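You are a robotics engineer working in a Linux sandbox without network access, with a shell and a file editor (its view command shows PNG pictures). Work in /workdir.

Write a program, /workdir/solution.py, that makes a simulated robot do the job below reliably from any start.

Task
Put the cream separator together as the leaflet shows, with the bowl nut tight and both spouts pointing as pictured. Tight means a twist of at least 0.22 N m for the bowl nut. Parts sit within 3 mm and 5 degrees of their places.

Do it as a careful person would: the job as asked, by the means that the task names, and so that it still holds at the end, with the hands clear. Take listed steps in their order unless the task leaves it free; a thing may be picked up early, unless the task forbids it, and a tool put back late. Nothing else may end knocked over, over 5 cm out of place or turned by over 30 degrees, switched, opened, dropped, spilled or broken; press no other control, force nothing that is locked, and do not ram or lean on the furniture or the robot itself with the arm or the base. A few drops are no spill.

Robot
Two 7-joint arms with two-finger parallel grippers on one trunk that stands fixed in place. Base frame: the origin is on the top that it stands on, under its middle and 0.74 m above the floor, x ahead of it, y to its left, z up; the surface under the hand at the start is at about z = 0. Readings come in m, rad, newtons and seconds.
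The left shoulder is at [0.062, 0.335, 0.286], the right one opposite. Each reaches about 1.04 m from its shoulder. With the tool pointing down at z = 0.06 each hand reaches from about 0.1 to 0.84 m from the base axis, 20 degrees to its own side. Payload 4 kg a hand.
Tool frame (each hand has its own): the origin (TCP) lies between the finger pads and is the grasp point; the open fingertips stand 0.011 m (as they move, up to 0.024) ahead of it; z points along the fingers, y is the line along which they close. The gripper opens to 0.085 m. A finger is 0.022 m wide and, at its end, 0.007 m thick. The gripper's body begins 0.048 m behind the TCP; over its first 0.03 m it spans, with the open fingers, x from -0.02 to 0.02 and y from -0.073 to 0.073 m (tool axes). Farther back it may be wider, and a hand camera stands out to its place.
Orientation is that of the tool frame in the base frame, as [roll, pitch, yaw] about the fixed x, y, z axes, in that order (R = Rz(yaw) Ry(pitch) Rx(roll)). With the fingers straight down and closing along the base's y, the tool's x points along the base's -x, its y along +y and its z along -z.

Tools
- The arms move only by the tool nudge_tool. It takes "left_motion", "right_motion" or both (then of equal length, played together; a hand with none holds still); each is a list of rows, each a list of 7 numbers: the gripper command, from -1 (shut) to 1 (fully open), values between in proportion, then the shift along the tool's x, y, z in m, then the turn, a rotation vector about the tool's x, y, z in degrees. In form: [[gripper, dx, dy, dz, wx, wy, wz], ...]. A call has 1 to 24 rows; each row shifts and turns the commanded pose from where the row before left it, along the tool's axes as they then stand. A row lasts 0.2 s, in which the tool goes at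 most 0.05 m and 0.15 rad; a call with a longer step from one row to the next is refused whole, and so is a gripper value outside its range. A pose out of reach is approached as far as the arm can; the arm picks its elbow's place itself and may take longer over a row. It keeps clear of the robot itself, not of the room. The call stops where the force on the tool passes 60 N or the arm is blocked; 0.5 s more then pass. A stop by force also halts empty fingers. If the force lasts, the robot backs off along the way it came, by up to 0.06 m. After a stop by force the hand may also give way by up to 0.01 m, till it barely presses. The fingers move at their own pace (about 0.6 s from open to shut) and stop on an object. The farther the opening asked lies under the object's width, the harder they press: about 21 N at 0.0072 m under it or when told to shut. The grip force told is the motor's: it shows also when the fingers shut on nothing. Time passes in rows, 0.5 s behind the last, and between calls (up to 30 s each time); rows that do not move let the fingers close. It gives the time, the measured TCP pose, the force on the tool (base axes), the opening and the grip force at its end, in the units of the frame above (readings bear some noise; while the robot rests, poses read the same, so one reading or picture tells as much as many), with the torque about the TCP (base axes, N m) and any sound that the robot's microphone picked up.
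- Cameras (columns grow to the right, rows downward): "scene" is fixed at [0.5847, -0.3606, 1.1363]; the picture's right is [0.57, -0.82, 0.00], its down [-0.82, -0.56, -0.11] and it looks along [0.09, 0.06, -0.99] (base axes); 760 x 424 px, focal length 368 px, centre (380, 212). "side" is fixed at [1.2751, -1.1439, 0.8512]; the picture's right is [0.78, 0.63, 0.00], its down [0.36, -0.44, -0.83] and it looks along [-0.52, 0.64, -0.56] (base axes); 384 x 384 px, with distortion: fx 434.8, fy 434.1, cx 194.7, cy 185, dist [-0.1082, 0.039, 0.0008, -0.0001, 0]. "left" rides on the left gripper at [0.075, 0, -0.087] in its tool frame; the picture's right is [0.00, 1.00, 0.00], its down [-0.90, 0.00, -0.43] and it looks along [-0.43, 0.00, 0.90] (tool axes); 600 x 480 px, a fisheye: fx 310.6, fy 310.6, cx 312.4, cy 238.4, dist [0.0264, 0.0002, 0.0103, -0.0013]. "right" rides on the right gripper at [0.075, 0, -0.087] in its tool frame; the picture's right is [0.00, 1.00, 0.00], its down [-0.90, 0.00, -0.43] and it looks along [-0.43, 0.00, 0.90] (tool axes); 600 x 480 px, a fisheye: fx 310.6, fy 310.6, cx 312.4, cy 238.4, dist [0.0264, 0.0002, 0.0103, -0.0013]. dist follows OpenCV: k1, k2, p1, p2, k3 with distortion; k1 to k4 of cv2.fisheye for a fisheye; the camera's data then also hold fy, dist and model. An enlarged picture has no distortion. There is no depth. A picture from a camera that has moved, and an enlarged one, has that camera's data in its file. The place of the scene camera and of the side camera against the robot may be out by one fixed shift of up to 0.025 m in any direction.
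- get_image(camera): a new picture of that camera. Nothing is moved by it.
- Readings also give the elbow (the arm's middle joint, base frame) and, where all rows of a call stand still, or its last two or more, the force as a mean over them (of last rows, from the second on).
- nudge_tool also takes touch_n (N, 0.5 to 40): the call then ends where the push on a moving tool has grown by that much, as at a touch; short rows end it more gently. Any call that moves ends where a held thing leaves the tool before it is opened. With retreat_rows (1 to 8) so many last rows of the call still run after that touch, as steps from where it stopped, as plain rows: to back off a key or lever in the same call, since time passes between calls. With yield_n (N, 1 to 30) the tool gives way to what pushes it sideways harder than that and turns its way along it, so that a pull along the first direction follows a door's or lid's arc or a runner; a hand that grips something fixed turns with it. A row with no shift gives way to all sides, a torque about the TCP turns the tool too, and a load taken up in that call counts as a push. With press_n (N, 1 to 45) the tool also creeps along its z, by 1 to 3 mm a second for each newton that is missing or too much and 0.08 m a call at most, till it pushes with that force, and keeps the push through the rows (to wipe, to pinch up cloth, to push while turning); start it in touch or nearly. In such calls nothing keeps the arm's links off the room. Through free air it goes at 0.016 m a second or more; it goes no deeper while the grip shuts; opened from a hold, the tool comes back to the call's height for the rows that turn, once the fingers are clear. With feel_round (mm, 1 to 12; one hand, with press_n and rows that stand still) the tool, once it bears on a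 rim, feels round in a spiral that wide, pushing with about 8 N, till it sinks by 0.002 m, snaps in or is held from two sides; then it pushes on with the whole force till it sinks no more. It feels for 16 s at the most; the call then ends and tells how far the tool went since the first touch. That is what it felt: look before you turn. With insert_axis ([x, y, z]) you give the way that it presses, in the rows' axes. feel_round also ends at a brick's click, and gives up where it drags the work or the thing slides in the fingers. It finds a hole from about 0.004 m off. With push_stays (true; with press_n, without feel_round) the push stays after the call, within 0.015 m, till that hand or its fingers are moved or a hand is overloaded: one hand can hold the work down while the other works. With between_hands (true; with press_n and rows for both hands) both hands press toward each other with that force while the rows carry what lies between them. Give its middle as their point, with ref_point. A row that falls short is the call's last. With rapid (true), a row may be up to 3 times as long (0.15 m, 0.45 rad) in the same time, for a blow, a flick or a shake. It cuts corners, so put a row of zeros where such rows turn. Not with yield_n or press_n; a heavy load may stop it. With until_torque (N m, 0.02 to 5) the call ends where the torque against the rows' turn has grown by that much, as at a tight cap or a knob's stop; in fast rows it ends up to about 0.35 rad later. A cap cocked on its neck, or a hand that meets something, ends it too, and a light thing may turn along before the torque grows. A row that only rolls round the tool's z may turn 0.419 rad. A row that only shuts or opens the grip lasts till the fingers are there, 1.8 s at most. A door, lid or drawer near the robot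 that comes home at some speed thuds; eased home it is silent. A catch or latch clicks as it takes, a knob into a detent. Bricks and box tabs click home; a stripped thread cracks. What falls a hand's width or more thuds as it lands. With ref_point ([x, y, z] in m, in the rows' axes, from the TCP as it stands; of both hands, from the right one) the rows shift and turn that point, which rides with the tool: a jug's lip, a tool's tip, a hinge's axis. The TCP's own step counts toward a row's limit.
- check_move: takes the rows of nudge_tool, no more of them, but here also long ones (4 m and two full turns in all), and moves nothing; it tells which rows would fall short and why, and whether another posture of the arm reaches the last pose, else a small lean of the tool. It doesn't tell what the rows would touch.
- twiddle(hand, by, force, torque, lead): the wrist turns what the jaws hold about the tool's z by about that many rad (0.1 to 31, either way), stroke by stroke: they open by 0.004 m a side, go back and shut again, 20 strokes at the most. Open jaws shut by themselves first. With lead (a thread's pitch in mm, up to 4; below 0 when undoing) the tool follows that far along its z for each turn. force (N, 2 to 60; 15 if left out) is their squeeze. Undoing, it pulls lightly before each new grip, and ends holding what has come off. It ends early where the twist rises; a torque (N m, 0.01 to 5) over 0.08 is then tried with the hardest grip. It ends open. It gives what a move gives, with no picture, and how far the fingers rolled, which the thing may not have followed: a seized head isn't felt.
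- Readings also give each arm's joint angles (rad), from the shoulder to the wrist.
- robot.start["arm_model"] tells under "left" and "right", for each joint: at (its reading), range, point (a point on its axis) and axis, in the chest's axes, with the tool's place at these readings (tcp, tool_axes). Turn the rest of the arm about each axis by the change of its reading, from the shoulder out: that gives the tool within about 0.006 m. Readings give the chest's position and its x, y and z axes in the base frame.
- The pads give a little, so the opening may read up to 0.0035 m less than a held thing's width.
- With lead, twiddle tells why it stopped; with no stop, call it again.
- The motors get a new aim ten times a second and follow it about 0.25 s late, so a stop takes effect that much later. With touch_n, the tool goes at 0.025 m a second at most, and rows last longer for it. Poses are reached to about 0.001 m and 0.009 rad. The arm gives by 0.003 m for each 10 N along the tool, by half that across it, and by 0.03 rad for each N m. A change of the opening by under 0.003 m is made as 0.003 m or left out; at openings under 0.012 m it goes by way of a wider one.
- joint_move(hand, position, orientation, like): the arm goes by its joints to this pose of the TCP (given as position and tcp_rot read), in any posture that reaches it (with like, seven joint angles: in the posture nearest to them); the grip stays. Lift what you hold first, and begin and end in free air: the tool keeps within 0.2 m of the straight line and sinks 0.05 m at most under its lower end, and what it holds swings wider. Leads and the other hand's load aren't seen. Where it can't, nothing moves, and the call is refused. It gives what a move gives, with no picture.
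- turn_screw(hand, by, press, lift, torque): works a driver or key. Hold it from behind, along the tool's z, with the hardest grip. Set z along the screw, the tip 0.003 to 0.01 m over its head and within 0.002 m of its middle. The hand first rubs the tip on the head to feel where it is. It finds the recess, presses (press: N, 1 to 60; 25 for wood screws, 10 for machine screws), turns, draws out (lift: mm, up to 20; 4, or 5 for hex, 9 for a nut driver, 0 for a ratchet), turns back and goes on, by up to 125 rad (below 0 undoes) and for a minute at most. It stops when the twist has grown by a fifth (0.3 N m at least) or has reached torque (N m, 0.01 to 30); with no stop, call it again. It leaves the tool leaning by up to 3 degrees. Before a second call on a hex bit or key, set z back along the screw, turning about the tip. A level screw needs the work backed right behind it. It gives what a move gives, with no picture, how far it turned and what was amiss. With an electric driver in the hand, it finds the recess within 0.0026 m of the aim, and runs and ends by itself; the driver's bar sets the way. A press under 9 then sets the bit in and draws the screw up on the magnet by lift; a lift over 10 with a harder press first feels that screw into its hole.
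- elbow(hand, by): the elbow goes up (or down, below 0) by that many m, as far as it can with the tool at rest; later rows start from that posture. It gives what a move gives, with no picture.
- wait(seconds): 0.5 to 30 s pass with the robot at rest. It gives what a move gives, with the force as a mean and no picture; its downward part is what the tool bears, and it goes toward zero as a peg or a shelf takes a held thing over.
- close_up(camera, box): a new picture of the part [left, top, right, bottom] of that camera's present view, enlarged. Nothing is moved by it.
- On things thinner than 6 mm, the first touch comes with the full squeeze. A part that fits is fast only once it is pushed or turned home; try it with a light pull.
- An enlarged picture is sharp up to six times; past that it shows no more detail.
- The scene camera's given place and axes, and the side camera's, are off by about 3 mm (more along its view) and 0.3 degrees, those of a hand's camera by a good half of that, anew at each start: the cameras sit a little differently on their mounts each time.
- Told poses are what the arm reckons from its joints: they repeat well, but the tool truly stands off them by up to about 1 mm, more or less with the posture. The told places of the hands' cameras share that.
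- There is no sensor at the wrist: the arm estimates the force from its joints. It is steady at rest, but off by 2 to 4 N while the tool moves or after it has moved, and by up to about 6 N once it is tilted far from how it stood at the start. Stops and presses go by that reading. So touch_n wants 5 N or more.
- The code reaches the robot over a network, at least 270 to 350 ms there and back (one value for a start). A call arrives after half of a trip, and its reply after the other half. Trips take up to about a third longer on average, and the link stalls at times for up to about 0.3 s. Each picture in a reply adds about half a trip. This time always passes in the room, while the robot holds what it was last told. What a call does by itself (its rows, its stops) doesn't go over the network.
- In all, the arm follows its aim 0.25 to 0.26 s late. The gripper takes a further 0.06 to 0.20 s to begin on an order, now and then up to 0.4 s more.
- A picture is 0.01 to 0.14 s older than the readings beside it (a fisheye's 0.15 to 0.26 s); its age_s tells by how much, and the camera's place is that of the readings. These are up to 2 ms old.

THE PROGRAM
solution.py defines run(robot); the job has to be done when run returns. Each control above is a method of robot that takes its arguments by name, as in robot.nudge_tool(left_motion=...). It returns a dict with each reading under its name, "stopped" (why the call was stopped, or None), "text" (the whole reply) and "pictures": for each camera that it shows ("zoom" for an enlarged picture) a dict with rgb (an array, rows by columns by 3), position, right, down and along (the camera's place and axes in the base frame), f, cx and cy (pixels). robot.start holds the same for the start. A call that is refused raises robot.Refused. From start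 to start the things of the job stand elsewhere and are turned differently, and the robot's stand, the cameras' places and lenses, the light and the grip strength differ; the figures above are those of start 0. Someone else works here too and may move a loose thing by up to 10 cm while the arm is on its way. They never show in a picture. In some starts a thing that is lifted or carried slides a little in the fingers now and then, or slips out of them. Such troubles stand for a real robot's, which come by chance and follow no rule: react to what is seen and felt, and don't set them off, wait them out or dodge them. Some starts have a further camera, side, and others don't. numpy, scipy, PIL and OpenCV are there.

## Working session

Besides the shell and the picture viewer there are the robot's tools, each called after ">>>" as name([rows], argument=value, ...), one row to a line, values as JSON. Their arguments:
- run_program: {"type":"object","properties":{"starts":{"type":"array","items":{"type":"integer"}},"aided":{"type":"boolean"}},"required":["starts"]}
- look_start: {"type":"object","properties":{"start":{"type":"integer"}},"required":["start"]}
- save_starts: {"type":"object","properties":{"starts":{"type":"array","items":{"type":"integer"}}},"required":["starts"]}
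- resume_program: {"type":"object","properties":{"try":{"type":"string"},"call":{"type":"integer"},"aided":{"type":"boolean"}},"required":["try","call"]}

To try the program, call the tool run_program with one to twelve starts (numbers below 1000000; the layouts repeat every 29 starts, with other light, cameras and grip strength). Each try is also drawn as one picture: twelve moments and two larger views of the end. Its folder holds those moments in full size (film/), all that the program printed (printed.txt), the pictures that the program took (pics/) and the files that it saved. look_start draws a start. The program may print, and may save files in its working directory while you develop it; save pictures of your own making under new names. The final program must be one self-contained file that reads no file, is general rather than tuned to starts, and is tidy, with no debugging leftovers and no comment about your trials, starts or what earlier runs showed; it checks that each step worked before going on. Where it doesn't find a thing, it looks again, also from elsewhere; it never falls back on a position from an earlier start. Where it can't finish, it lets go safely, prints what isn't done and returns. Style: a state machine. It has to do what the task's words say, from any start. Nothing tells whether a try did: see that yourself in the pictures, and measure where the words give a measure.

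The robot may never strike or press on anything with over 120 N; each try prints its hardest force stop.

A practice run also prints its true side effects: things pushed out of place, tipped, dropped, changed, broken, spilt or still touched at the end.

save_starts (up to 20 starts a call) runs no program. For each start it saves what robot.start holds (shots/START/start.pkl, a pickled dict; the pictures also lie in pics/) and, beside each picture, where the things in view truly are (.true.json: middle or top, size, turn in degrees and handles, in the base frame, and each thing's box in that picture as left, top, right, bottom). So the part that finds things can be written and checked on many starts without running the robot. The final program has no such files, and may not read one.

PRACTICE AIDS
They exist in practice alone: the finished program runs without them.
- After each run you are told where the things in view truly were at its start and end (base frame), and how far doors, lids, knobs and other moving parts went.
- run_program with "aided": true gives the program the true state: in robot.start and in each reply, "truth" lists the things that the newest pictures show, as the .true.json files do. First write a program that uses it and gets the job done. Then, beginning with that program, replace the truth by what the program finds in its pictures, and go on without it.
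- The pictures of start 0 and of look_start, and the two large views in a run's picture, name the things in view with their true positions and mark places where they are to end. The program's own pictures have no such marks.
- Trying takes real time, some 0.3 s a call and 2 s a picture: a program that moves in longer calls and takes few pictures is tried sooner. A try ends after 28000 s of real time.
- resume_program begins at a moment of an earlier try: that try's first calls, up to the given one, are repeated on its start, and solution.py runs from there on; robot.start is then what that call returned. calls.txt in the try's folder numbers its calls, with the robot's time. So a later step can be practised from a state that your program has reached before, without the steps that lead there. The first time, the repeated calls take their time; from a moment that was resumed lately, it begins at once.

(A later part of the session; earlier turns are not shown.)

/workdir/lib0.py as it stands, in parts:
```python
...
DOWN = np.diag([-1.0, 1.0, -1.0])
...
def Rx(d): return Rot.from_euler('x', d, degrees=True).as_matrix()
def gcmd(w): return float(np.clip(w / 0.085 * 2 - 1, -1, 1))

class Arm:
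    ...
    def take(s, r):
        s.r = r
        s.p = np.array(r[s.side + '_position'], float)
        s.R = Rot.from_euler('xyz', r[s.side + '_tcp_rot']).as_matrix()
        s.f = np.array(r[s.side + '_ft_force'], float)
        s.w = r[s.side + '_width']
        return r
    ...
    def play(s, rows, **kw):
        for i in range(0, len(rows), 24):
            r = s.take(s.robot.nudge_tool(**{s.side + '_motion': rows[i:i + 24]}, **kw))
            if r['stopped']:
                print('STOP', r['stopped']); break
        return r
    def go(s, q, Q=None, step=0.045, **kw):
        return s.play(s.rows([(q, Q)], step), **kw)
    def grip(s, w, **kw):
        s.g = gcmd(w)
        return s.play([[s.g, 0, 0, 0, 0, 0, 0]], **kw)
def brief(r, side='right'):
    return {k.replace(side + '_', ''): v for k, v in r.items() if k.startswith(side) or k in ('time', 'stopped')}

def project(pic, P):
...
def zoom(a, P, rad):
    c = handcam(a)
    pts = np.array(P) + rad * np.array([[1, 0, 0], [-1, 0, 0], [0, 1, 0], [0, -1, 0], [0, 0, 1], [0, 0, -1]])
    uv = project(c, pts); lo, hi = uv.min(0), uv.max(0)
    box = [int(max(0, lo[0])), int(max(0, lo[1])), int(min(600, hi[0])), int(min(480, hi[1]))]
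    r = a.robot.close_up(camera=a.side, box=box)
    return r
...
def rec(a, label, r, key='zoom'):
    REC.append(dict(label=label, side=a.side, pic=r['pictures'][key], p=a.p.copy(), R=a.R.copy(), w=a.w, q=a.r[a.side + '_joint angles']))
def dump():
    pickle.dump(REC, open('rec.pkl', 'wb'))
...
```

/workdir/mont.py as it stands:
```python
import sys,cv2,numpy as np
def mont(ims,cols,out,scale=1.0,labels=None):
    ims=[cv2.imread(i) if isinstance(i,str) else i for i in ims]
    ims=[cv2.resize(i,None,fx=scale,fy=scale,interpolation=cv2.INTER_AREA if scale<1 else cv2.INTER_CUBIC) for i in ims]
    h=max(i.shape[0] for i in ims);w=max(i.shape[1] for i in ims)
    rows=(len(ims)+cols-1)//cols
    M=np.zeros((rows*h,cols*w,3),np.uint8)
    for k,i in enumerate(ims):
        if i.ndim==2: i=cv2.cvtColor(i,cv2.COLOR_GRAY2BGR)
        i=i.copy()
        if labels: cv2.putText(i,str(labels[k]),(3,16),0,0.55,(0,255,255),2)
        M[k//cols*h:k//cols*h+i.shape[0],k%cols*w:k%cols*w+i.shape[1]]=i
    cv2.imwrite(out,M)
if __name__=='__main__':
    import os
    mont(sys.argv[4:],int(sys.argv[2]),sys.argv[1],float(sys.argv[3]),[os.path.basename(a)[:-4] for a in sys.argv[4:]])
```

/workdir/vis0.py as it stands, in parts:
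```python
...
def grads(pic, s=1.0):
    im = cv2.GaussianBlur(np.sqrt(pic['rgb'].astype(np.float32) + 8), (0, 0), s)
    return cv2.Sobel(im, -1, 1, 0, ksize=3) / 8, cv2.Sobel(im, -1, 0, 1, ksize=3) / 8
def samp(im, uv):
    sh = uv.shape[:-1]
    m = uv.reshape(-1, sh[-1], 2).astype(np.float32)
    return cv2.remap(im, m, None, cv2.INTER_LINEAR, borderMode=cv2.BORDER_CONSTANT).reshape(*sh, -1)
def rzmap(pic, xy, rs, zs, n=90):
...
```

View /workdir/v/a.png

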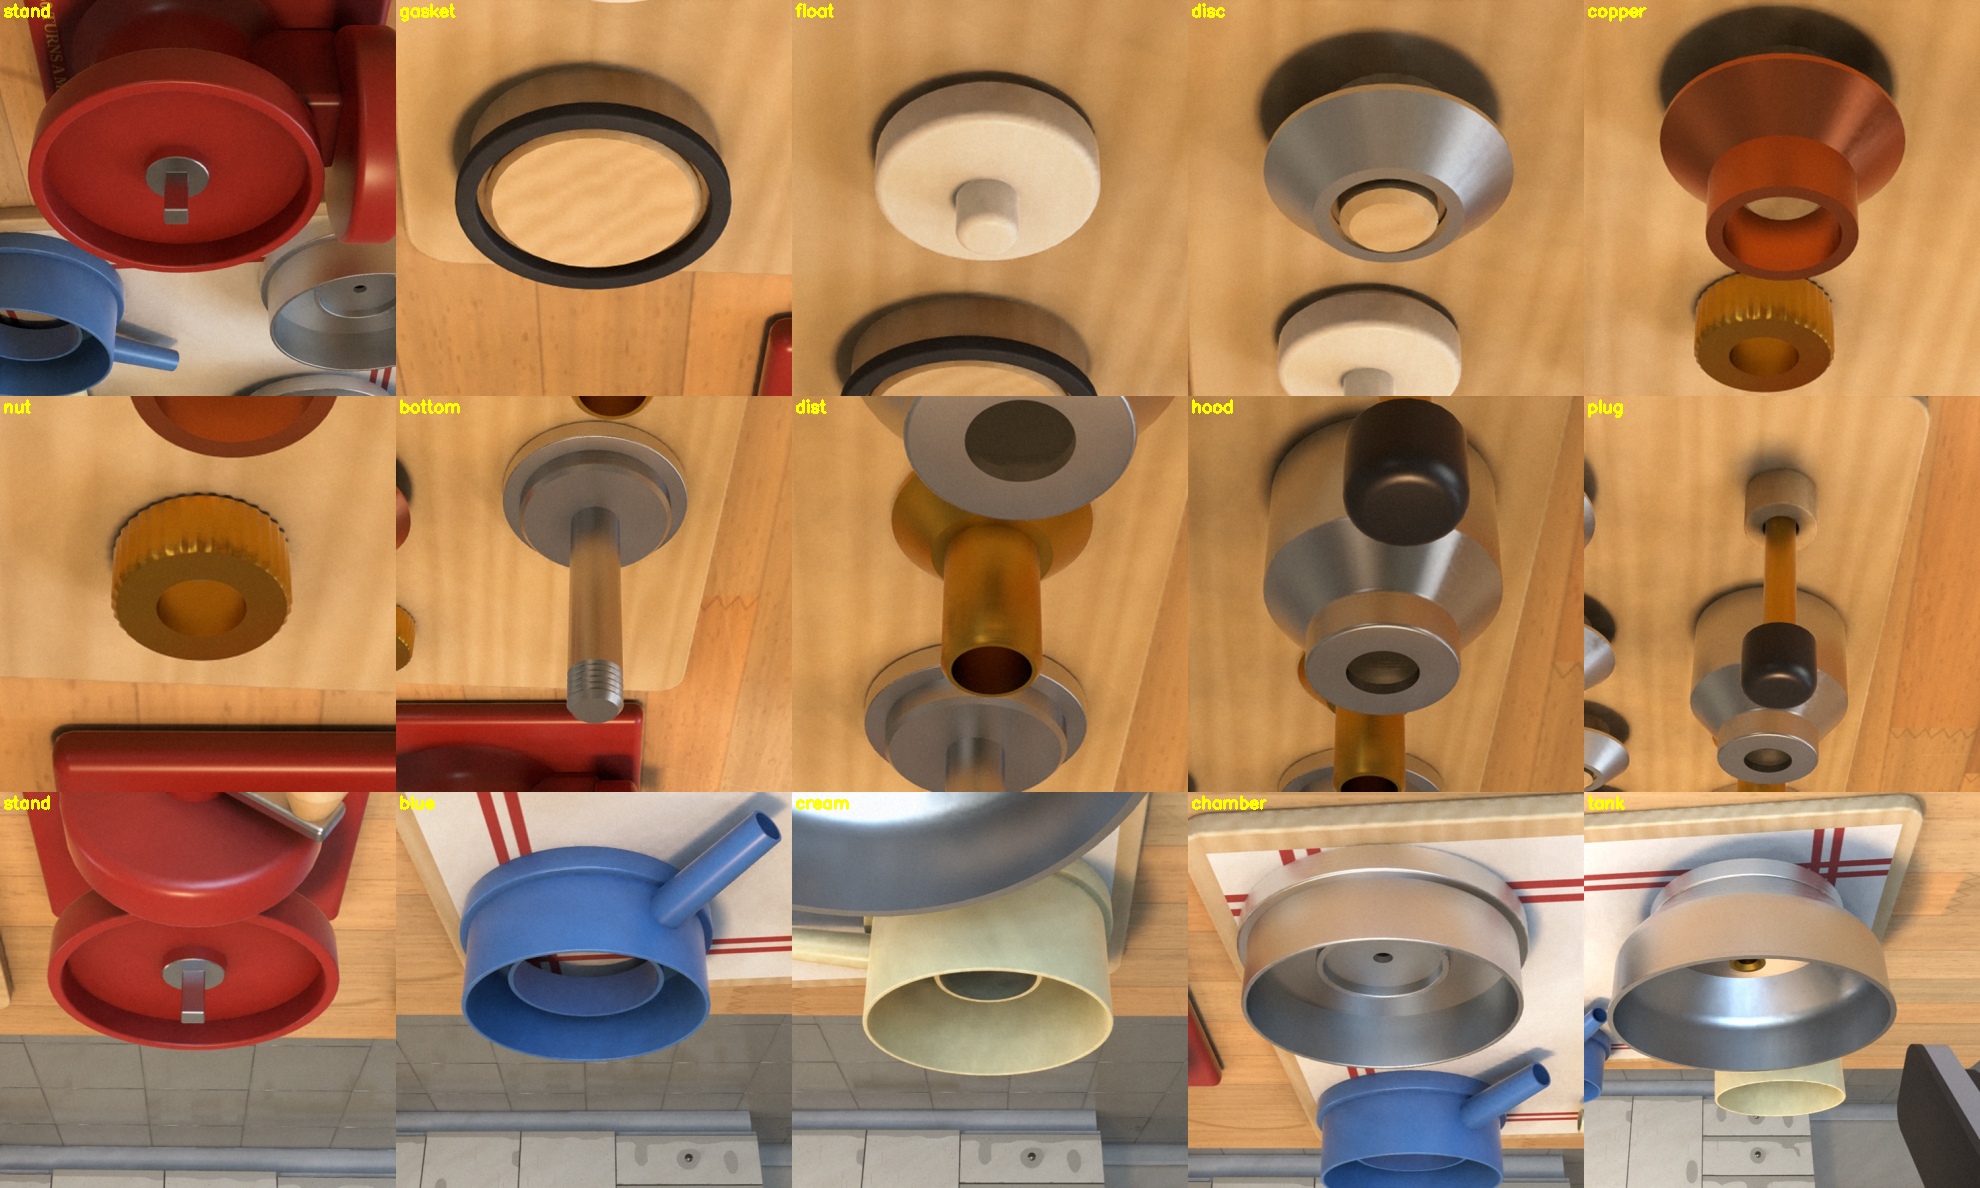

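```bash
cd /workdir; cat > geo1.py <<'E'
from vis0 import *
from scipy.ndimage import maximum_filter
from mont import mont
R=pickle.load(open('runs/008_start1/rec.pkl','rb'))
XY=dict(stand=(0.537,-0.19,.06,.06,.1),gasket=(0.654,-0.335,.034,.005,.03),float=(0.649,-0.413,.026,.005,.04),disc=(0.645,-0.491,.028,.015,.04),copper=(0.565,-0.407,.028,.015,.05),nut=(0.570,-0.329,.02,.005,.03),
 bottom=(0.48,-0.402,.034,.005,.1),dist=(0.475,-0.48,.028,.005,.06),hood=(0.47,-0.558,.034,.005,.075),plug=(0.465,-0.636,.016,.005,.11),
 blue=(0.639,-0.012,.062,.005,.06),cream=(0.623,0.192,.062,.005,.075),chamber=(0.443,-0.029,.062,.005,.05),tank=(0.445,0.175,.09,.005,.11))
def peaks(m,rs,zs,k=12,th=0.2):
    mx=maximum_filter(m,size=(7,5)); ii=np.argwhere((m==mx)&(m>th)); ii=sorted(ii,key=lambda a:-m[tuple(a)])[:k]
    return [(round(rs[j]*1e3,1),round(zs[i]*1e3,1),round(m[i,j],2)) for i,j in ii]
out={}
for n,(x,y,rm,z0,z1) in XY.items():
    V=[r for r in R if r['label']==n]
    v0=V[0]['pic']
    # coarse axis from the first (steep) view, all views then vote
    best=None; rs=np.arange(.003,rm,.0005); zs=np.arange(z0,z1,.002)
    c=np.array([x,y])
    for st,k in (((.002,4 if n in('tank','plug','nut','stand') else 1),(.0007,1),(.0003,1))):
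        sc={}
        for i in range(-k,k+1):
            for j in range(-k,k+1):
                q=c+st*np.array([i,j]); m=rzmap(v0,q,rs,zs,40)
                sc[(i,j)]=np.sort(m.max(0))[-4:].sum()
        c=c+st*np.array(max(sc,key=sc.get))
    print(n,c,flush=True); out[n]=c
    for r in V[2:3] if r_side(V) else V[1:2] if False else []: pass
E
sed -i '$d' geo1.py; cat >> geo1.py <<'E'
    v=V[2]['pic'] if V[0]['side']=='right' else V[1]['pic']
    rs=np.arange(.003,rm,.0002); zs=np.arange(z0,z1,.0003)
    side=np.array(v['right'][:2])
    ms=[(np.sort(rzmap(v,c+d*side,rs[::2],zs[::2],40).ravel())[-30:].sum(),d) for d in np.arange(-.003,.0031,.0004)]
    d=max(ms)[1]; m=rzmap(v,c+d*side,rs,zs)
    print('   ',round(d*1e3,1),[tuple(map(float,p)) for p in peaks(m,rs,zs)],flush=True)
pickle.dump(out,open('xy1.pkl','wb'))
E
time python3 geo1.py
```

```text
stand [ 0.5397 -0.19  ]
    -3.0 [(53.6, 79.8, 0.9), (48.8, 80.1, 0.81), (12.0, 73.8, 0.81), (51.8, 77.4, 0.67), (53.8, 64.8, 0.56), (50.8, 82.5, 0.45), (48.4, 69.0, 0.41), (54.2, 76.2, 0.41), (45.8, 71.1, 0.4), (4.2, 93.0, 0.4), (47.6, 69.6, 0.39), (46.6, 70.5, 0.38)]
gasket [ 0.6527 -0.335 ]
    -1.4 [(30.2, 24.5, 0.93), (22.4, 23.9, 0.9), (26.0, 24.5, 0.89), (23.8, 22.4, 0.86), (30.2, 21.2, 0.7), (26.0, 20.6, 0.62), (31.8, 23.0, 0.56), (24.2, 25.7, 0.55), (27.8, 26.6, 0.54), (28.4, 18.8, 0.51), (28.4, 22.4, 0.51), (26.4, 27.5, 0.44)]
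float [ 0.647 -0.413]
    -2.6 [(21.8, 20.3, 0.66), (6.4, 22.4, 0.48), (22.4, 9.8, 0.46), (21.4, 11.6, 0.42), (22.2, 12.8, 0.4), (20.0, 10.1, 0.3), (7.0, 32.0, 0.29), (23.4, 14.0, 0.29), (5.8, 30.8, 0.28), (19.6, 6.8, 0.28), (12.4, 27.8, 0.28), (18.8, 5.9, 0.27)]
disc [ 0.643  -0.4937]
    -1.8 [(9.2, 37.2, 0.84), (11.2, 36.3, 0.81), (14.2, 36.3, 0.65), (7.2, 39.0, 0.64), (24.0, 26.1, 0.64), (12.6, 37.8, 0.53), (11.2, 38.7, 0.46), (12.6, 34.8, 0.38), (25.2, 27.6, 0.32), (8.8, 34.2, 0.32), (4.0, 30.0, 0.29), (6.4, 34.2, 0.26)]
copper [ 0.5626 -0.407 ]
    -2.2 [(14.4, 46.2, 0.8), (11.4, 46.2, 0.77), (24.4, 23.4, 0.68), (13.0, 47.4, 0.43), (3.8, 39.6, 0.42), (7.2, 36.9, 0.39), (14.4, 33.6, 0.38), (5.4, 38.4, 0.35), (10.6, 45.3, 0.31), (21.6, 18.9, 0.3), (12.8, 32.1, 0.29), (13.0, 44.7, 0.29)]
nut [ 0.567  -0.3297]
    -2.6 [(15.8, 23.3, 0.62), (8.4, 23.3, 0.6), (17.0, 22.1, 0.48), (17.4, 9.8, 0.38), (12.0, 26.6, 0.33), (16.2, 9.5, 0.33), (13.2, 5.6, 0.33), (14.8, 7.1, 0.31), (15.4, 7.4, 0.3), (13.0, 25.7, 0.29), (19.6, 13.1, 0.26), (11.2, 27.2, 0.25)]
bottom [ 0.4773 -0.402 ]
    -2.2 [(31.0, 15.8, 0.78), (25.2, 22.4, 0.64), (23.6, 23.9, 0.54), (25.4, 16.4, 0.44), (6.2, 95.6, 0.44), (28.0, 19.7, 0.43), (31.8, 9.8, 0.42), (33.0, 12.5, 0.42), (8.0, 23.9, 0.4), (8.0, 83.6, 0.4), (30.6, 9.2, 0.38), (8.4, 94.1, 0.36)]
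dist [ 0.475 -0.48 ]
    -0.2 [(8.6, 53.3, 0.99), (23.4, 11.0, 0.47), (10.2, 54.8, 0.31), (14.0, 20.9, 0.28), (5.6, 50.9, 0.25), (13.4, 22.1, 0.24), (3.4, 49.1, 0.21)]
hood [ 0.4723 -0.5577]
    1.8 [(8.8, 66.2, 1.0), (18.4, 65.3, 0.81), (17.8, 66.2, 0.81), (7.0, 64.4, 0.54), (29.8, 42.8, 0.43), (5.6, 68.6, 0.38), (13.0, 69.5, 0.38), (6.2, 68.0, 0.37), (13.4, 62.6, 0.37), (18.6, 56.3, 0.34), (4.6, 69.2, 0.33), (8.4, 63.5, 0.33)]
plug [ 0.4677 -0.6353]
    -1.0 [(6.4, 109.4, 1.0), (13.6, 108.8, 0.79), (4.8, 108.2, 0.55), (7.8, 106.4, 0.39), (3.6, 107.9, 0.39), (10.2, 107.3, 0.38), (13.2, 85.1, 0.34), (3.0, 108.2, 0.34), (6.8, 68.6, 0.29), (3.4, 103.7, 0.28), (7.0, 105.8, 0.28), (6.8, 97.1, 0.28)]
blue [ 0.637 -0.015]
    -0.2 [(51.8, 55.4, 0.98), (34.6, 40.1, 0.67), (32.0, 41.9, 0.65), (33.4, 41.0, 0.61), (47.8, 58.4, 0.42), (57.6, 21.5, 0.4), (27.2, 44.0, 0.4), (7.2, 27.5, 0.38), (12.2, 30.8, 0.35), (24.6, 45.5, 0.35), (34.2, 43.1, 0.35), (5.2, 28.4, 0.35)]
cream [0.621  0.1903]
    0.2 [(52.8, 71.0, 0.91), (21.4, 45.5, 0.54), (23.6, 45.5, 0.51), (16.0, 49.4, 0.51), (15.0, 48.8, 0.48), (20.2, 46.1, 0.47), (25.4, 42.8, 0.43), (48.0, 73.4, 0.41), (46.4, 74.0, 0.36), (45.6, 74.3, 0.36), (44.8, 74.6, 0.36), (11.6, 50.6, 0.31)]
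chamber [ 0.444  -0.0314]
    -0.2 [(4.0, 19.7, 1.0), (52.2, 44.3, 0.92), (54.0, 44.3, 0.88), (23.6, 24.5, 0.66), (58.0, 20.3, 0.48), (58.0, 18.8, 0.48), (56.4, 17.3, 0.43), (26.0, 23.0, 0.42), (26.4, 24.2, 0.41), (19.8, 22.1, 0.4), (53.2, 19.1, 0.38), (49.6, 47.3, 0.37)]
tank [0.4437 0.169 ]
    -3.0 [(10.2, 107.9, 0.4), (11.2, 43.7, 0.35), (5.4, 76.4, 0.35), (44.2, 61.4, 0.34), (41.6, 61.7, 0.34), (33.8, 93.8, 0.33), (12.4, 43.1, 0.33), (35.8, 93.2, 0.33), (45.6, 62.0, 0.33), (31.8, 65.9, 0.32), (33.8, 66.8, 0.32), (7.8, 77.3, 0.31)]
real	0m34.299s
user	0m32.473s
sys	0m1.908s
```

```bash
cd /workdir; cat > geo2.py <<'E'
from vis0 import *
from scipy.optimize import least_squares
from scipy.sparse import lil_matrix
import copy
R=pickle.load(open('runs/008_start1/rec.pkl','rb'))
xy=pickle.load(open('xy1.pkl','rb'))
xy['tank']=np.array([0.446,0.169]); xy['stand']=np.array([.5410,-.19])
C=dict(stand=[(53.6,79.8),(48.8,80.1),(12,73.8)],gasket=[(22.4,23.9),(30.2,24.5)],float=[(21.8,20.3)],disc=[(11.2,35),(14.2,35),(24.4,24)],copper=[(14.4,46.2),(11.4,46.2),(24.4,23.4)],
 nut=[(8.4,23.3)],bottom=[(31,15.8),(23.6,23.9),(6.2,95.6)],dist=[(8.6,53.3),(23.4,11)],hood=[(8.8,67.2),(18.2,67.2)],
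 blue=[(51.8,55.4),(33.4,41)],cream=[(52.8,70),(22.6,45.5)],chamber=[(4,19.7),(52.2,45.3),(54,45.3)])
def adj(r,cam,dv=None):
    p=dict(r['pic']); T=r['R']; Q=T@Rot.from_rotvec(cam[3:]).as_matrix()@T.T
    p['position']=p['position']+T@cam[:3]
    for k in('right','down','along'): p[k]=Q@p[k]
    if dv is not None: p['position']=p['position']+dv
    return p
def edges(pic,G,c,r,z,win,n=72):
    t=np.linspace(0,2*np.pi,n,endpoint=False)
    uv=project(pic,np.stack([c[0]+r*np.cos(t),c[1]+r*np.sin(t),np.full(n,z)],-1))
    tg=np.roll(uv,-1,0)-np.roll(uv,1,0); tg/=np.linalg.norm(tg,axis=1,keepdims=True); nr=np.stack([tg[:,1],-tg[:,0]],1)
    s=np.arange(-win,win+.01,.5); q=uv[:,None]+s[None,:,None]*nr[:,None]
    a,b=samp(G[0],q),samp(G[1],q)
    gn=np.linalg.norm(a*nr[:,None,:1]+b*nr[:,None,1:],axis=-1); gt=np.linalg.norm(a*tg[:,None,:1]+b*tg[:,None,1:],axis=-1)
    g=gn-2*gt; pk=(gn[:,1:-1]>=gn[:,:-2])&(gn[:,1:-1]>gn[:,2:])&(g[:,1:-1]>.08)
    sc=np.where(pk,np.tanh(g[:,1:-1]/.3)*np.exp(-(s[1:-1]/win)**2*1.5),0); i=sc.argmax(1)+1; ok=sc.max(1)>0
    k=np.arange(n); d=.5*(gn[k,i-1]-gn[k,i+1])/(gn[k,i-1]-2*gn[k,i]+gn[k,i+1]-1e-9)
    e=uv+(s[i]+.5*np.clip(d,-1,1))[:,None]*nr
    return t[ok],e[ok],nr[ok]
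def solve(side,names):
    V=[r for r in R if r['side']==side and r['label'] in names and (side=='right' or r['label']!='stand')]
    V=[r for r in V if r['pic']['f']>500 and np.linalg.norm(project(r['pic'],[[*xy[r['label']],.04]])[0]-300)<330]
    G=[grads(r['pic']) for r in V]
    idx={};x=[0]*6
    for n in names:
        idx[n]=len(x); x+=list(xy[n]*1e3)+[v for c in C[n] for v in c]
    iv=len(x); x=np.array(x+[0]*3*len(V),float)
    sc=np.array([1e-3]*3+[1e-3]*3)
    for win in (30,20,12,8,5,4,3,3):
        M=[]
        for k,r in enumerate(V):
            i=idx[r['label']]; p=adj(r,x[:6]*sc,x[iv+3*k:iv+3*k+3]*1e-3)
            for j in range(len(C[r['label']])):
                M.append((k,i,i+2+2*j,*edges(p,G[k],x[i:i+2]*1e-3,x[i+2+2*j]*1e-3,x[i+3+2*j]*1e-3,win*p['f']/1800+1.5)))
        def f(x):
            P=[adj(r,x[:6]*sc,x[iv+3*k:iv+3*k+3]*1e-3) for k,r in enumerate(V)]
            o=[]
            for k,i,j,t,e,nr in M:
                uv=project(P[k],np.stack([x[i]+x[j]*np.cos(t),x[i+1]+x[j]*np.sin(t),np.full(len(t),x[j+1])],-1)*1e-3)
                d=((uv-e)*nr).sum(1); c=max(.7,win/4); o.append(np.sign(d)*np.sqrt(np.log1p((d/c)**2))*1.0)
            return np.concatenate(o+[x[iv:]/(.15 if win>8 else .3),x[:3]/2,x[3:6]/3])
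        m=len(f(x)); S=lil_matrix((m,len(x))); o=0
        for k,i,j,t,e,nr in M:
            S[o:o+len(t),[0,1,2,3,4,5,i,i+1,j,j+1,iv+3*k,iv+3*k+1,iv+3*k+2]]=1; o+=len(t)
        for k in range(len(x)-iv): S[o+k,iv+k]=1
        for k in range(6): S[o+len(x)-iv+k,k]=1
        x=least_squares(f,x,jac_sparsity=S,max_nfev=12,diff_step=None).x
    print(side,'cam',x[:6])
    for n in names: print(n,x[idx[n]:idx[n]+2],x[idx[n]+2:idx[n]+2+2*len(C[n])].round(2)); xy[n]=x[idx[n]:idx[n]+2]*1e-3
    D=x[iv:].reshape(-1,3); print('view rms',D.std(0))
    for k,r in enumerate(V): r['adj']=adj(r,x[:6]*sc,D[k]*1e-3); r['dv']=D[k]
    for r in R:
        if r['side']==side and 'adj' not in r: r['adj']=adj(r,x[:6]*sc)
    return V
if __name__=='__main__':
    V=solve('right',['stand','gasket','float','disc','copper','nut','bottom','dist','hood'])
    print(np.array([r['dv'] for r in V]).round(1).T)
    solve('left',['blue','cream','chamber'])
    pickle.dump((R,xy),open('geo2.pkl','wb'))
E
time python3 geo2.py
```

```text
right cam [-1.5858  1.6587  0.3365  2.644  -0.8216  0.5211]
stand [ 541.5988 -188.9898] [53.58 80.84 48.81 80.9  11.71 74.82]
gasket [ 653.0281 -333.3356] [22.37 24.35 30.27 25.  ]
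float [ 648.2355 -411.1233] [21.74 20.43]
disc [ 643.7346 -488.9031] [11.27 34.55 11.27 34.55 24.38 24.23]
copper [ 563.6902 -405.9389] [14.44 47.14 11.29 47.17 24.36 24.54]
nut [ 568.3449 -328.344 ] [ 8.41 23.56]
bottom [ 478.7042 -400.9357] [30.5  16.88 23.55 24.75  6.48 96.27]
dist [ 474.1881 -478.5799] [ 8.48 53.88 23.34 11.64]
hood [ 469.5826 -556.4051] [ 8.69 66.59 17.77 66.72]
view rms [0.1575 0.1531 0.3442]
[[ 0.   0.1 -0.2  0.  -0.1  0.1 -0.1  0.  -0.   0.1  0.   0.4 -0.2  0.1  0.2  0.3  0.   0.2  0.  -0.2 -0.   0.1 -0.1 -0.2 -0.1 -0.2 -0.1  0.1  0.1 -0.2  0.1 -0.   0.1 -0.2  0.2  0.1 -0.3  0.  -0.
   0.2 -0.1  0.1 -0.  -0.2]
 [ 0.1  0.1  0.2  0.2  0.   0.3  0.1  0.2  0.2 -0.  -0.2 -0.2 -0.3 -0.1 -0.2 -0.  -0.1 -0.3 -0.2 -0.  -0.1  0.2  0.1 -0.1 -0.  -0.1 -0.1  0.  -0.  -0.1 -0.  -0.2 -0.1  0.1  0.3  0.2  0.1  0.2  0.1
   0.2  0.2 -0.1 -0.2 -0. ]
 [ 0.  -0.3  0.4 -0.3 -0.2  0.2  0.2  0.1  1.2  0.7  0.5 -0.3  0.2  0.6  0.2  0.   0.1 -0.3 -0.1 -0.  -0.1 -0.  -0.1 -0.4 -0.4  0.  -0.3  0.2 -0.   0.2  0.1  0.  -0.1 -0.  -0.3 -0.1 -0.8 -0.2 -0.2
  -0.4 -0.1  0.2  0.1 -0.5]]
left cam [ 0.5362  0.8832  1.1433 -0.9398  0.6722 -1.0641]
blue [636.9541 -14.0515] [51.73 54.71 33.71 40.27]
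cream [622.1618 192.3584] [52.58 69.2  22.97 43.71]
chamber [440.9709 -29.9027] [ 3.85 19.95 52.21 44.36 53.19 44.65]
view rms [0.3029 0.2023 0.2897]
real	0m10.749s
user	0m10.348s
sys	0m0.552s
```

```bash
cd /workdir; cat > geo3.py <<'E'
from vis0 import *
from mont import mont
from scipy.ndimage import maximum_filter
R,xy=pickle.load(open('geo2.pkl','rb'))
L=dict(stand=(.06,.06,.1),gasket=(.034,.005,.03),float=(.026,.005,.04),disc=(.028,.015,.04),copper=(.028,.015,.05),nut=(.02,.005,.03),
 bottom=(.034,.005,.1),dist=(.028,.005,.06),hood=(.034,.005,.075),plug=(.016,.005,.11),
 blue=(.062,.005,.06),cream=(.062,.005,.075),chamber=(.062,.005,.05),tank=(.09,.005,.11))
def views(n): return [r for r in R if r['label']==n and (n!='stand' or r['side']=='right') and r['pic']['f']>500]
for n,k in (('plug',4),('tank',4)):
    rm,z0,z1=L[n]; c=xy[n]; rs=np.arange(.003,rm,.0005); zs=np.arange(z0,z1,.001)
    for st,k in ((.002,k),(.0007,1),(.0003,1)):
        sc={(i,j):np.sort(sum(rzmap(r['adj'],c+st*np.array([i,j]),rs,zs,30) for r in views(n)[:3]).ravel())[-6:].sum() for i in range(-k,k+1) for j in range(-k,k+1)}
        c=c+st*np.array(max(sc,key=sc.get))
    xy[n]=c; print(n,c)
pickle.dump((R,xy),open('geo3.pkl','wb'))
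for n,(rm,z0,z1) in L.items():
    rs=np.arange(.002,rm,.0002); zs=np.arange(z0,z1,.0002)
    m=np.mean([rzmap(r['adj'],xy[n],rs,zs,60) for r in views(n)],0)
    mx=maximum_filter(m,size=(9,5)); ii=np.argwhere((m==mx)&(m>.17)); ii=sorted(ii,key=lambda a:-m[tuple(a)])[:14]
    print(n,' '.join(f'({rs[j]*1e3:.1f},{zs[i]*1e3:.1f}):{m[i,j]:.2f}' for i,j in ii),flush=True)
E
time python3 geo3.py
```

```text
plug [ 0.465  -0.6343]
tank [0.445 0.16 ]
stand (48.8,81.0):0.91 (11.8,74.8):0.90 (53.6,80.8):0.83 (48.6,69.6):0.48 (12.2,70.2):0.44 (48.0,87.6):0.43 (47.4,70.8):0.43 (53.6,65.4):0.42 (54.0,68.8):0.37 (46.6,89.4):0.36 (53.0,77.6):0.36 (52.4,78.6):0.36 (52.6,75.6):0.35 (54.0,73.6):0.34
gasket (30.4,25.2):0.87 (22.4,24.4):0.84 (26.0,25.0):0.78 (25.6,22.0):0.73 (23.8,22.8):0.73 (23.2,29.6):0.33 (28.0,16.0):0.33 (30.2,18.6):0.30 (28.6,17.2):0.28 (30.4,12.4):0.27 (30.0,14.0):0.26 (28.2,10.0):0.26 (29.0,12.0):0.24 (31.6,10.8):0.24
float (21.8,20.4):0.84 (22.0,12.8):0.51 (22.2,15.6):0.35 (23.0,15.8):0.32 (5.8,31.4):0.32 (21.6,9.2):0.30 (6.0,22.6):0.27 (20.4,8.6):0.21 (23.2,11.6):0.21 (19.8,7.6):0.20 (23.8,11.8):0.20 (6.0,29.0):0.18
disc (9.4,35.4):0.98 (11.4,34.4):0.95 (24.4,24.2):0.83 (14.4,34.6):0.73 (11.0,33.0):0.69 (7.4,37.2):0.59 (11.6,37.0):0.37 (8.4,39.2):0.32
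copper (11.4,47.2):0.83 (14.4,47.2):0.83 (24.4,24.6):0.79 (7.4,37.6):0.67 (11.2,32.6):0.47 (9.4,35.6):0.37 (14.6,35.2):0.36 (11.0,49.8):0.29 (9.4,37.6):0.27 (14.6,41.8):0.25 (10.4,39.2):0.24 (10.2,43.6):0.24 (7.6,34.2):0.23 (10.4,42.2):0.23
nut (8.4,23.6):0.85 (15.8,23.6):0.73 (8.4,9.8):0.43 (17.0,21.6):0.29 (16.8,9.8):0.27 (16.2,10.0):0.25 (16.8,15.4):0.24 (7.4,21.4):0.23 (16.8,17.4):0.23 (17.0,19.8):0.23 (8.0,29.6):0.20 (7.6,19.8):0.20
bottom (6.4,96.2):0.81 (30.6,16.4):0.75 (23.4,24.6):0.69 (25.0,23.4):0.66 (8.0,94.4):0.58 (25.4,17.6):0.51 (31.0,11.2):0.50 (8.0,84.2):0.48 (24.4,27.6):0.41 (8.0,91.6):0.36 (8.0,24.8):0.35 (26.2,5.0):0.29 (24.6,9.2):0.25 (23.6,34.2):0.25
dist (8.6,53.8):0.95 (9.6,54.0):0.76 (23.4,11.8):0.73 (10.8,51.8):0.60 (14.0,21.8):0.50 (10.8,46.6):0.32 (8.6,10.4):0.30 (10.8,21.6):0.29 (10.4,55.4):0.29 (10.8,43.0):0.27 (10.8,32.4):0.25 (11.0,40.2):0.24 (10.8,30.4):0.23 (11.0,27.2):0.23
hood (8.6,66.6):0.99 (17.8,66.8):0.77 (29.8,43.2):0.54 (8.6,63.8):0.50 (18.6,57.0):0.39 (8.8,61.6):0.31 (9.0,60.2):0.29 (18.2,61.2):0.25 (8.4,73.0):0.24 (29.8,10.2):0.24 (17.4,73.2):0.21 (18.4,52.2):0.19
plug (10.8,85.8):0.69 (11.0,72.6):0.46 (6.2,25.8):0.45 (7.4,89.2):0.38 (11.8,25.0):0.33 (7.6,87.6):0.31 (11.8,8.8):0.29 (10.4,91.0):0.28 (12.0,10.4):0.28 (10.8,77.0):0.26 (7.6,84.4):0.23 (5.0,27.2):0.21 (8.2,108.0):0.21 (7.6,66.2):0.20
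blue (34.6,39.4):0.88 (51.8,54.4):0.87 (53.6,54.4):0.76 (32.8,38.8):0.69 (57.6,20.4):0.38 (57.6,18.8):0.36 (57.4,8.8):0.36 (54.2,21.8):0.32 (36.0,16.0):0.32 (34.8,17.4):0.32 (53.2,18.2):0.29 (54.4,25.4):0.29 (25.8,11.0):0.28 (21.2,17.0):0.26
cream (52.4,69.6):0.88 (23.0,43.8):0.72 (22.2,42.4):0.70 (23.2,40.4):0.66 (23.6,41.6):0.66 (24.2,42.0):0.64 (53.0,17.4):0.31 (20.6,37.8):0.31 (56.8,63.0):0.29 (50.8,62.2):0.29 (55.6,13.0):0.28 (54.6,14.8):0.28 (56.8,15.2):0.27 (19.8,35.4):0.27
chamber (4.0,19.8):1.00 (52.2,44.0):0.92 (53.2,44.8):0.87 (24.0,23.8):0.82 (26.0,23.8):0.78 (27.0,21.8):0.70 (23.2,20.2):0.69 (25.4,16.6):0.58 (52.8,14.8):0.53 (57.8,21.2):0.43 (57.8,9.6):0.42 (56.2,7.2):0.39 (53.8,20.2):0.39 (57.2,6.0):0.37
tank (74.8,78.0):0.63 (11.6,5.0):0.49 (11.6,6.8):0.49 (85.4,42.6):0.47 (85.8,41.6):0.47 (88.2,35.2):0.47 (86.6,39.6):0.46 (7.8,39.4):0.46 (88.8,33.2):0.45 (6.0,9.6):0.45 (89.2,32.2):0.45 (82.8,49.6):0.44 (83.6,47.6):0.43 (89.6,41.0):0.42
real	1m5.545s
user	1m2.765s
sys	0m2.027s
```

```bash
cd /workdir; cat lib0.py > solution.py; cat >> solution.py <<'E'
np.set_printoptions(precision=2, suppress=True, linewidth=200)
def err(a, p, R): return (a.p - p) * 1e3, np.degrees(Rot.from_matrix(a.R @ R.T).as_rotvec())
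def run(robot):
    a = Arm(robot, 'right', robot.start)
    l = Arm(robot, 'left', robot.start)
    l.go([0.45, 0.25, 0.3], DOWN)
    p = np.array([0.54, -0.19, 0.22])
    a.go(p, DOWN); print('arrive', *err(a, p, DOWN), a.f)
    for i in range(2):
        a.take(robot.wait(seconds=0.5)); print('wait', *err(a, p, DOWN), a.f)
    for i in range(2):
        a.play([[1, 0, 0, 0, 0, 0, 0]]); print('zero', *err(a, p, DOWN), a.f)
    for i in range(4):
        a.go(p, DOWN); print('again', *err(a, p, DOWN), a.f)
    for d in ([.3, 0, 0], [.3, 0, 0], [-.3, 0, 0], [-.3, 0, 0], [0, .3, 0], [0, .3, 0], [0, -.3, 0], [0, -.3, 0], [1, 0, 0], [-1, 0, 0], [0, 1, 0], [0, -1, 0], [0, 0, -20], [0, 0, -20], [0, 0, 40]):
        q = a.p + np.array(d) * 1e-3; Q = a.R
        a.go(q, Q); print(d, *err(a, q, Q), a.f)
    a.go([0.68, -0.19, 0.15], DOWN)
    for w in (0.085, 0.061, 0.049, 0.034, 0.016, 0):
        a.g = gcmd(w); a.go([0.68, -0.19, 0.034], DOWN); f0 = a.f
        r = a.go([0.68, -0.19, 0.004], DOWN, step=0.002, touch_n=6)
        z = a.p[2]; f = a.f
        a.take(robot.wait(seconds=0.5))
        print(w, a.w, z, a.p * 1e3, f0, f, a.f, r['time'])
    print(r['text'])
    a.go([0.68, -0.19, 0.2], DOWN)
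    a.g = gcmd(0.035)
    P = np.array([0.4787, -0.4009, 0.0])
    a.go(P + [0, 0, 0.16], DOWN); a.go(P + [0, 0, 0.10], DOWN); a.go(P + [0, 0, 0.095], DOWN)
    r = a.grip(0); print(brief(r))
    a.go(P + [0, 0, 0.2], DOWN)
    rec(a, 'hold', robot.get_image(camera='right'), 'right')
    rec(a, 'hold', zoom(a, a.p - [0, 0, 0.04], 0.06))
    a.go([0.5, -0.2, 0.3], Rx(40) @ DOWN)
    a.go([0.5, -0.15, 0.25], Rx(85) @ DOWN); print(brief(a.r))
    T = a.p + a.R @ [0, 0, 0.08]
    Q = Rx(-60) @ DOWN
    l.go(T - Q @ [0, 0, 0.11], Q); print(brief(l.r, 'left'))
    l.take(robot.wait(seconds=0.5))
    rec(l, 'under', zoom(l, T, 0.04))
    dump()
E
```

```text
(no output)
```

>>> run_program(starts=[1])

```text
start 1: the program ran to its end; ended at 91 s after 57 calls; force stops 0; side effects: separator bowl is still touched; picture: runs/009_start1/film.png
truly, at the start (base frame, m): separator stand middle [0.5, -0.19, 0.048], turned 90.0 degrees; bowl bottom middle [0.48, -0.402, 0.054], turned 86.0 degrees; bowl gasket middle [0.654, -0.335, 0.024], turned 86.0 degrees; milk distributor middle [0.475, -0.48, 0.032], turned 86.0 degrees; cone disc middle [0.555, -0.563, 0.029], turned 86.0 degrees; cone disc middle [0.55, -0.641, 0.029], turned 86.0 degrees; cone disc middle [0.56, -0.485, 0.029], turned 86.0 degrees; cone disc middle [0.635, -0.646, 0.029], turned 86.0 degrees; cone disc middle [0.64, -0.568, 0.029], turned 86.0 degrees; cone disc middle [0.645, -0.491, 0.029], turned 86.0 degrees; copper top disc middle [0.565, -0.407, 0.035], turned 86.0 degrees; bowl hood middle [0.47, -0.558, 0.039], turned 86.0 degrees; skim milk spout middle [0.619, 0.003, 0.033], turned 143.0 degrees; cream spout middle [0.623, 0.168, 0.04], turned -90.0 degrees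; float chamber middle [0.443, -0.029, 0.028], turned 95.0 degrees; milk float middle [0.649, -0.413, 0.022], turned 86.0 degrees
truly, at the end (base frame, m): separator stand middle [0.5, -0.19, 0.048], turned 90.0 degrees; bowl bottom middle [0.501, -0.109, 0.247], turned 52.0 degrees; bowl gasket middle [0.654, -0.335, 0.024], turned 86.0 degrees; milk distributor middle [0.475, -0.48, 0.032], turned 86.0 degrees; cone disc middle [0.555, -0.563, 0.029], turned 86.0 degrees; cone disc middle [0.55, -0.641, 0.029], turned 86.0 degrees; cone disc middle [0.56, -0.485, 0.029], turned 86.0 degrees; cone disc middle [0.635, -0.646, 0.029], turned 86.0 degrees; cone disc middle [0.64, -0.568, 0.029], turned 86.0 degrees; cone disc middle [0.645, -0.491, 0.029], turned 86.0 degrees; copper top disc middle [0.565, -0.407, 0.035], turned 86.0 degrees; bowl hood middle [0.47, -0.558, 0.039], turned 86.0 degrees; skim milk spout middle [0.619, 0.003, 0.033], turned 143.0 degrees; cream spout middle [0.623, 0.168, 0.04], turned -90.0 degrees; float chamber middle [0.443, -0.029, 0.028], turned 95.0 degrees; milk float middle [0.649, -0.413, 0.022], turned 86.0 degrees
w's line, as far along as the tool got
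0.016 0.016 0.0236 [ 679.7 -190.4   23.6] [-0.2 -1.1 -0.9] [-0.5 -1.7  2.7] [-0.7 -1.8  2.3] 61.0
STOP stopped in row 9 (right hand): the force on the tool changed by as much as was asked; the commanded pose now lies on the row's line, as far along as the tool got
0 0.0 0.0235 [ 680.2 -189.5   23.5] [ 0.5 -1.3  0.4] [ 0.7 -1.5  1.1] [ 0.9 -1.4  0.4] 66.7
time: 66.7
left_position: [0.4497, 0.2499, 0.2999]
left_tcp_rot: [3.142, 0.0, 3.14]
left_ft_force: [0.9, 0.2, 0.0]
left_wrist_torque: [0.12, 0.0, 0.01]
left_width: 0.0851
left_grip_force: 0.1
left_joint angles: [-0.019, 0.244, -0.279, 1.613, 0.068, 1.295, 2.871]
left_elbow: [0.16, 0.337, 0.695]
right_position: [0.6801, -0.1895, 0.0235]
right_tcp_rot: [-3.141, 0.0, -3.14]
right_ft_force: [0.7, -1.5, 1.1]
right_wrist_torque: [-0.01, 0.12, 0.07]
right_width: 0.0
right_grip_force: 35.0
right_joint angles: [0.538, 1.147, 0.78, 1.075, -0.764, 1.189, -2.946]
right_elbow: [0.3951, -0.1391, 0.4549]
right joints allow a turn about the tool's z of: [0.175, -6.283]
chest position: [-0.0001, -0.0, 0.2858]
chest axes: [[1.0, 0.0, 0.0], [0.0, 1.0, 0.0], [0.0, 0.0, 1.0]]
stopped in row 9 (right hand): the force on the tool changed by as much as was asked; the commanded pose now lies on the row's line, as far along as the tool got
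{'stopped': None, 'time': 78.1, 'position': [0.4781, -0.4007, 0.0949], 'tcp_rot': [3.14, 0.003, -3.14], 'ft_force': [0.1, -1.7, 0.8], 'mean force': [0.17, -1.66, 0.94], 'wrist_torque': [-0.05, 0.13, 0.07], 'width': 0.016, 'grip_force': 44.0, 'joint angles': [0.391, 0.672, 0.843, 1.911, -0.663, 0.86, -2.339], 'elbow': [0.308, -0.236, 0.6121], "right joints allow a turn about the tool's z of": [1.047, -6.283]}
{'stopped': None, 'time': 86.2, 'position': [0.4989, -0.1498, 0.2509], 'tcp_rot': [1.651, -0.004, 3.142], 'ft_force': [-0.1, -0.5, 1.6], 'wrist_torque': [-0.8, -0.03, -0.15], 'width': 0.016, 'grip_force': 43.1, 'joint angles': [-0.093, 0.878, 0.295, 1.834, -1.372, 1.817, -1.957], 'elbow': [0.3831, -0.365, 0.5531], "right joints allow a turn about the tool's z of": [1.047, -5.061]}
{'stopped': None, 'time': 88.7, 'position': [0.4996, 0.0257, 0.2994], 'tcp_rot': [-2.099, -0.003, 3.138], 'ft_force': [-2.6, 0.4, 1.0], 'wrist_torque': [0.33, -0.15, 0.47], 'width': 0.0851, 'grip_force': 0.1, 'joint angles': [-0.616, 0.867, -1.234, 1.74, -0.291, 0.656, 3.056], 'elbow': [0.3129, 0.5211, 0.5629], "left joints allow a turn about the tool's z of": [1.222, -6.283]}
```

```bash
cd /workdir; head -38 runs/009_start1/printed.txt | grep -v STOP | cut -c1-200; cat > show.py <<'E'
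import sys,pickle
from mont import mont
R=pickle.load(open(sys.argv[1]+'/rec.pkl','rb'))
sel=R[eval('slice(%s)'%sys.argv[4])] if len(sys.argv)>4 else R
mont([r['pic']['rgb'][...,::-1] for r in sel],int(sys.argv[2]),'v/a.png',float(sys.argv[3]),[r['label'] for r in sel])
E
python3 show.py runs/009_start1 3 1
```

```text
arrive [ 0.5 -1.2  0.8] [0.03 0.06 0.09] [ 0.  -1.2 -0.6]
wait [ 0.5 -1.2  0.7] [0.03 0.06 0.09] [ 0.  -1.1 -0.6]
wait [ 0.5 -1.2  0.7] [0.03 0.06 0.09] [ 0.  -1.1 -0.6]
zero [0.2 0.2 0.7] [0.03 0.06 0.09] [ 0.3 -1.1 -0.2]
zero [0.2 0.1 0.6] [0.03 0.06 0.09] [ 0.3 -1.2 -0.1]
again [ 0.3 -0.2 -0.6] [0.03 0.06 0.09] [ 0.4 -0.9  0. ]
again [-0.4 -0.4  0.2] [0.03 0.06 0.09] [ 0.  -1.4 -0.5]
again [-0.6  0.8  0.6] [ 0.03 -0.29 -0.32] [ 0.4 -0.5  0.2]
again [ 0.2 -0.7 -1.2] [-0.09  0.4   0.32] [ 0.2 -0.2  0.9]
[0.3, 0, 0] [-0.3  0.3  0.8] [ 0.12 -0.17 -0.23] [-0.3 -0.5  0.3]
[0.3, 0, 0] [ 0.7  0.1 -0.3] [0. 0. 0.] [-0.7 -0.8  0.4]
[-0.3, 0, 0] [0.3 0.  0. ] [0. 0. 0.] [-0.7 -0.9  0.5]
[-0.3, 0, 0] [-0.7  0.   0.1] [0. 0. 0.] [-1.5 -0.8  0.5]
[0, 0.3, 0] [ 0.1 -0.3 -0.1] [0. 0. 0.] [-1.4 -0.8  0.4]
[0, 0.3, 0] [ 0.  -0.3  0.1] [0. 0. 0.] [-1.4 -0.8  0.5]
[0, -0.3, 0] [0.  0.3 0. ] [0. 0. 0.] [-1.4 -0.8  0.4]
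[0, -0.3, 0] [0.  0.3 0. ] [0. 0. 0.] [-1.4 -0.8  0.4]
[1, 0, 0] [ 0.1 -0.2 -0.1] [0. 0. 0.] [-1.2 -0.8  0.4]
[-1, 0, 0] [-0.3  0.  -0.2] [0. 0. 0.] [-1.1 -1.6 -0.2]
[0, 1, 0] [0.2 0.2 0.1] [0. 0. 0.] [-1.2 -0.8 -0.8]
[0, -1, 0] [-0.1 -0.2 -0.2] [0. 0. 0.] [-0.7 -0.7  0.3]
[0, 0, -20] [ 0.2 -0.4  0.1] [0. 0. 0.] [ 0.6 -1.2  1. ]
[0, 0, -20] [-0.1  0.1  0. ] [0. 0. 0.] [ 0.7 -2.   0.6]
[0, 0, 40] [0.1 0.8 0.5] [ 0.   -0.11 -0.  ] [ 0.8 -2.3  1.5]
0.085 0.0851 0.0104 [ 680.1 -190.1   10.5] [-1.  -2.1 -0.1] [-1.9 -2.4  2.2] [-1.5 -2.4  1.8] 38.4
0.061 0.0611 0.0179 [ 680.5 -190.1   17.9] [-0.1 -1.3  2.5] [-1.  -0.4  1.5] [-0.8 -0.4  1.1] 44.4
0.049 0.0486 0.0205 [ 679.9 -190.2   20.5] [ 0.8 -1.   0.3] [-0.2 -1.6  2.2] [-0.1 -1.6  1.8] 50.2
0.034 0.0339 0.0225 [ 680.2 -190.    22.5] [ 0.1 -1.4  0.4] [-0.5 -0.9  2.5] [ 0.2 -0.4  1.3] 55.9
0.016 0.016 0.0236 [ 679.7 -190.4   23.6] [-0.2 -1.1 -0.9] [-0.5 -1.7  2.7] [-0.7 -1.8  2.3] 61.0
0 0.0 0.0235 [ 680.2 -189.5   23.5] [ 0.5 -1.3  0.4] [ 0.7 -1.5  1.1] [ 0.9 -1.4  0.4] 66.7
time: 66.7
left_position: [0.4497, 0.2499, 0.2999]
```

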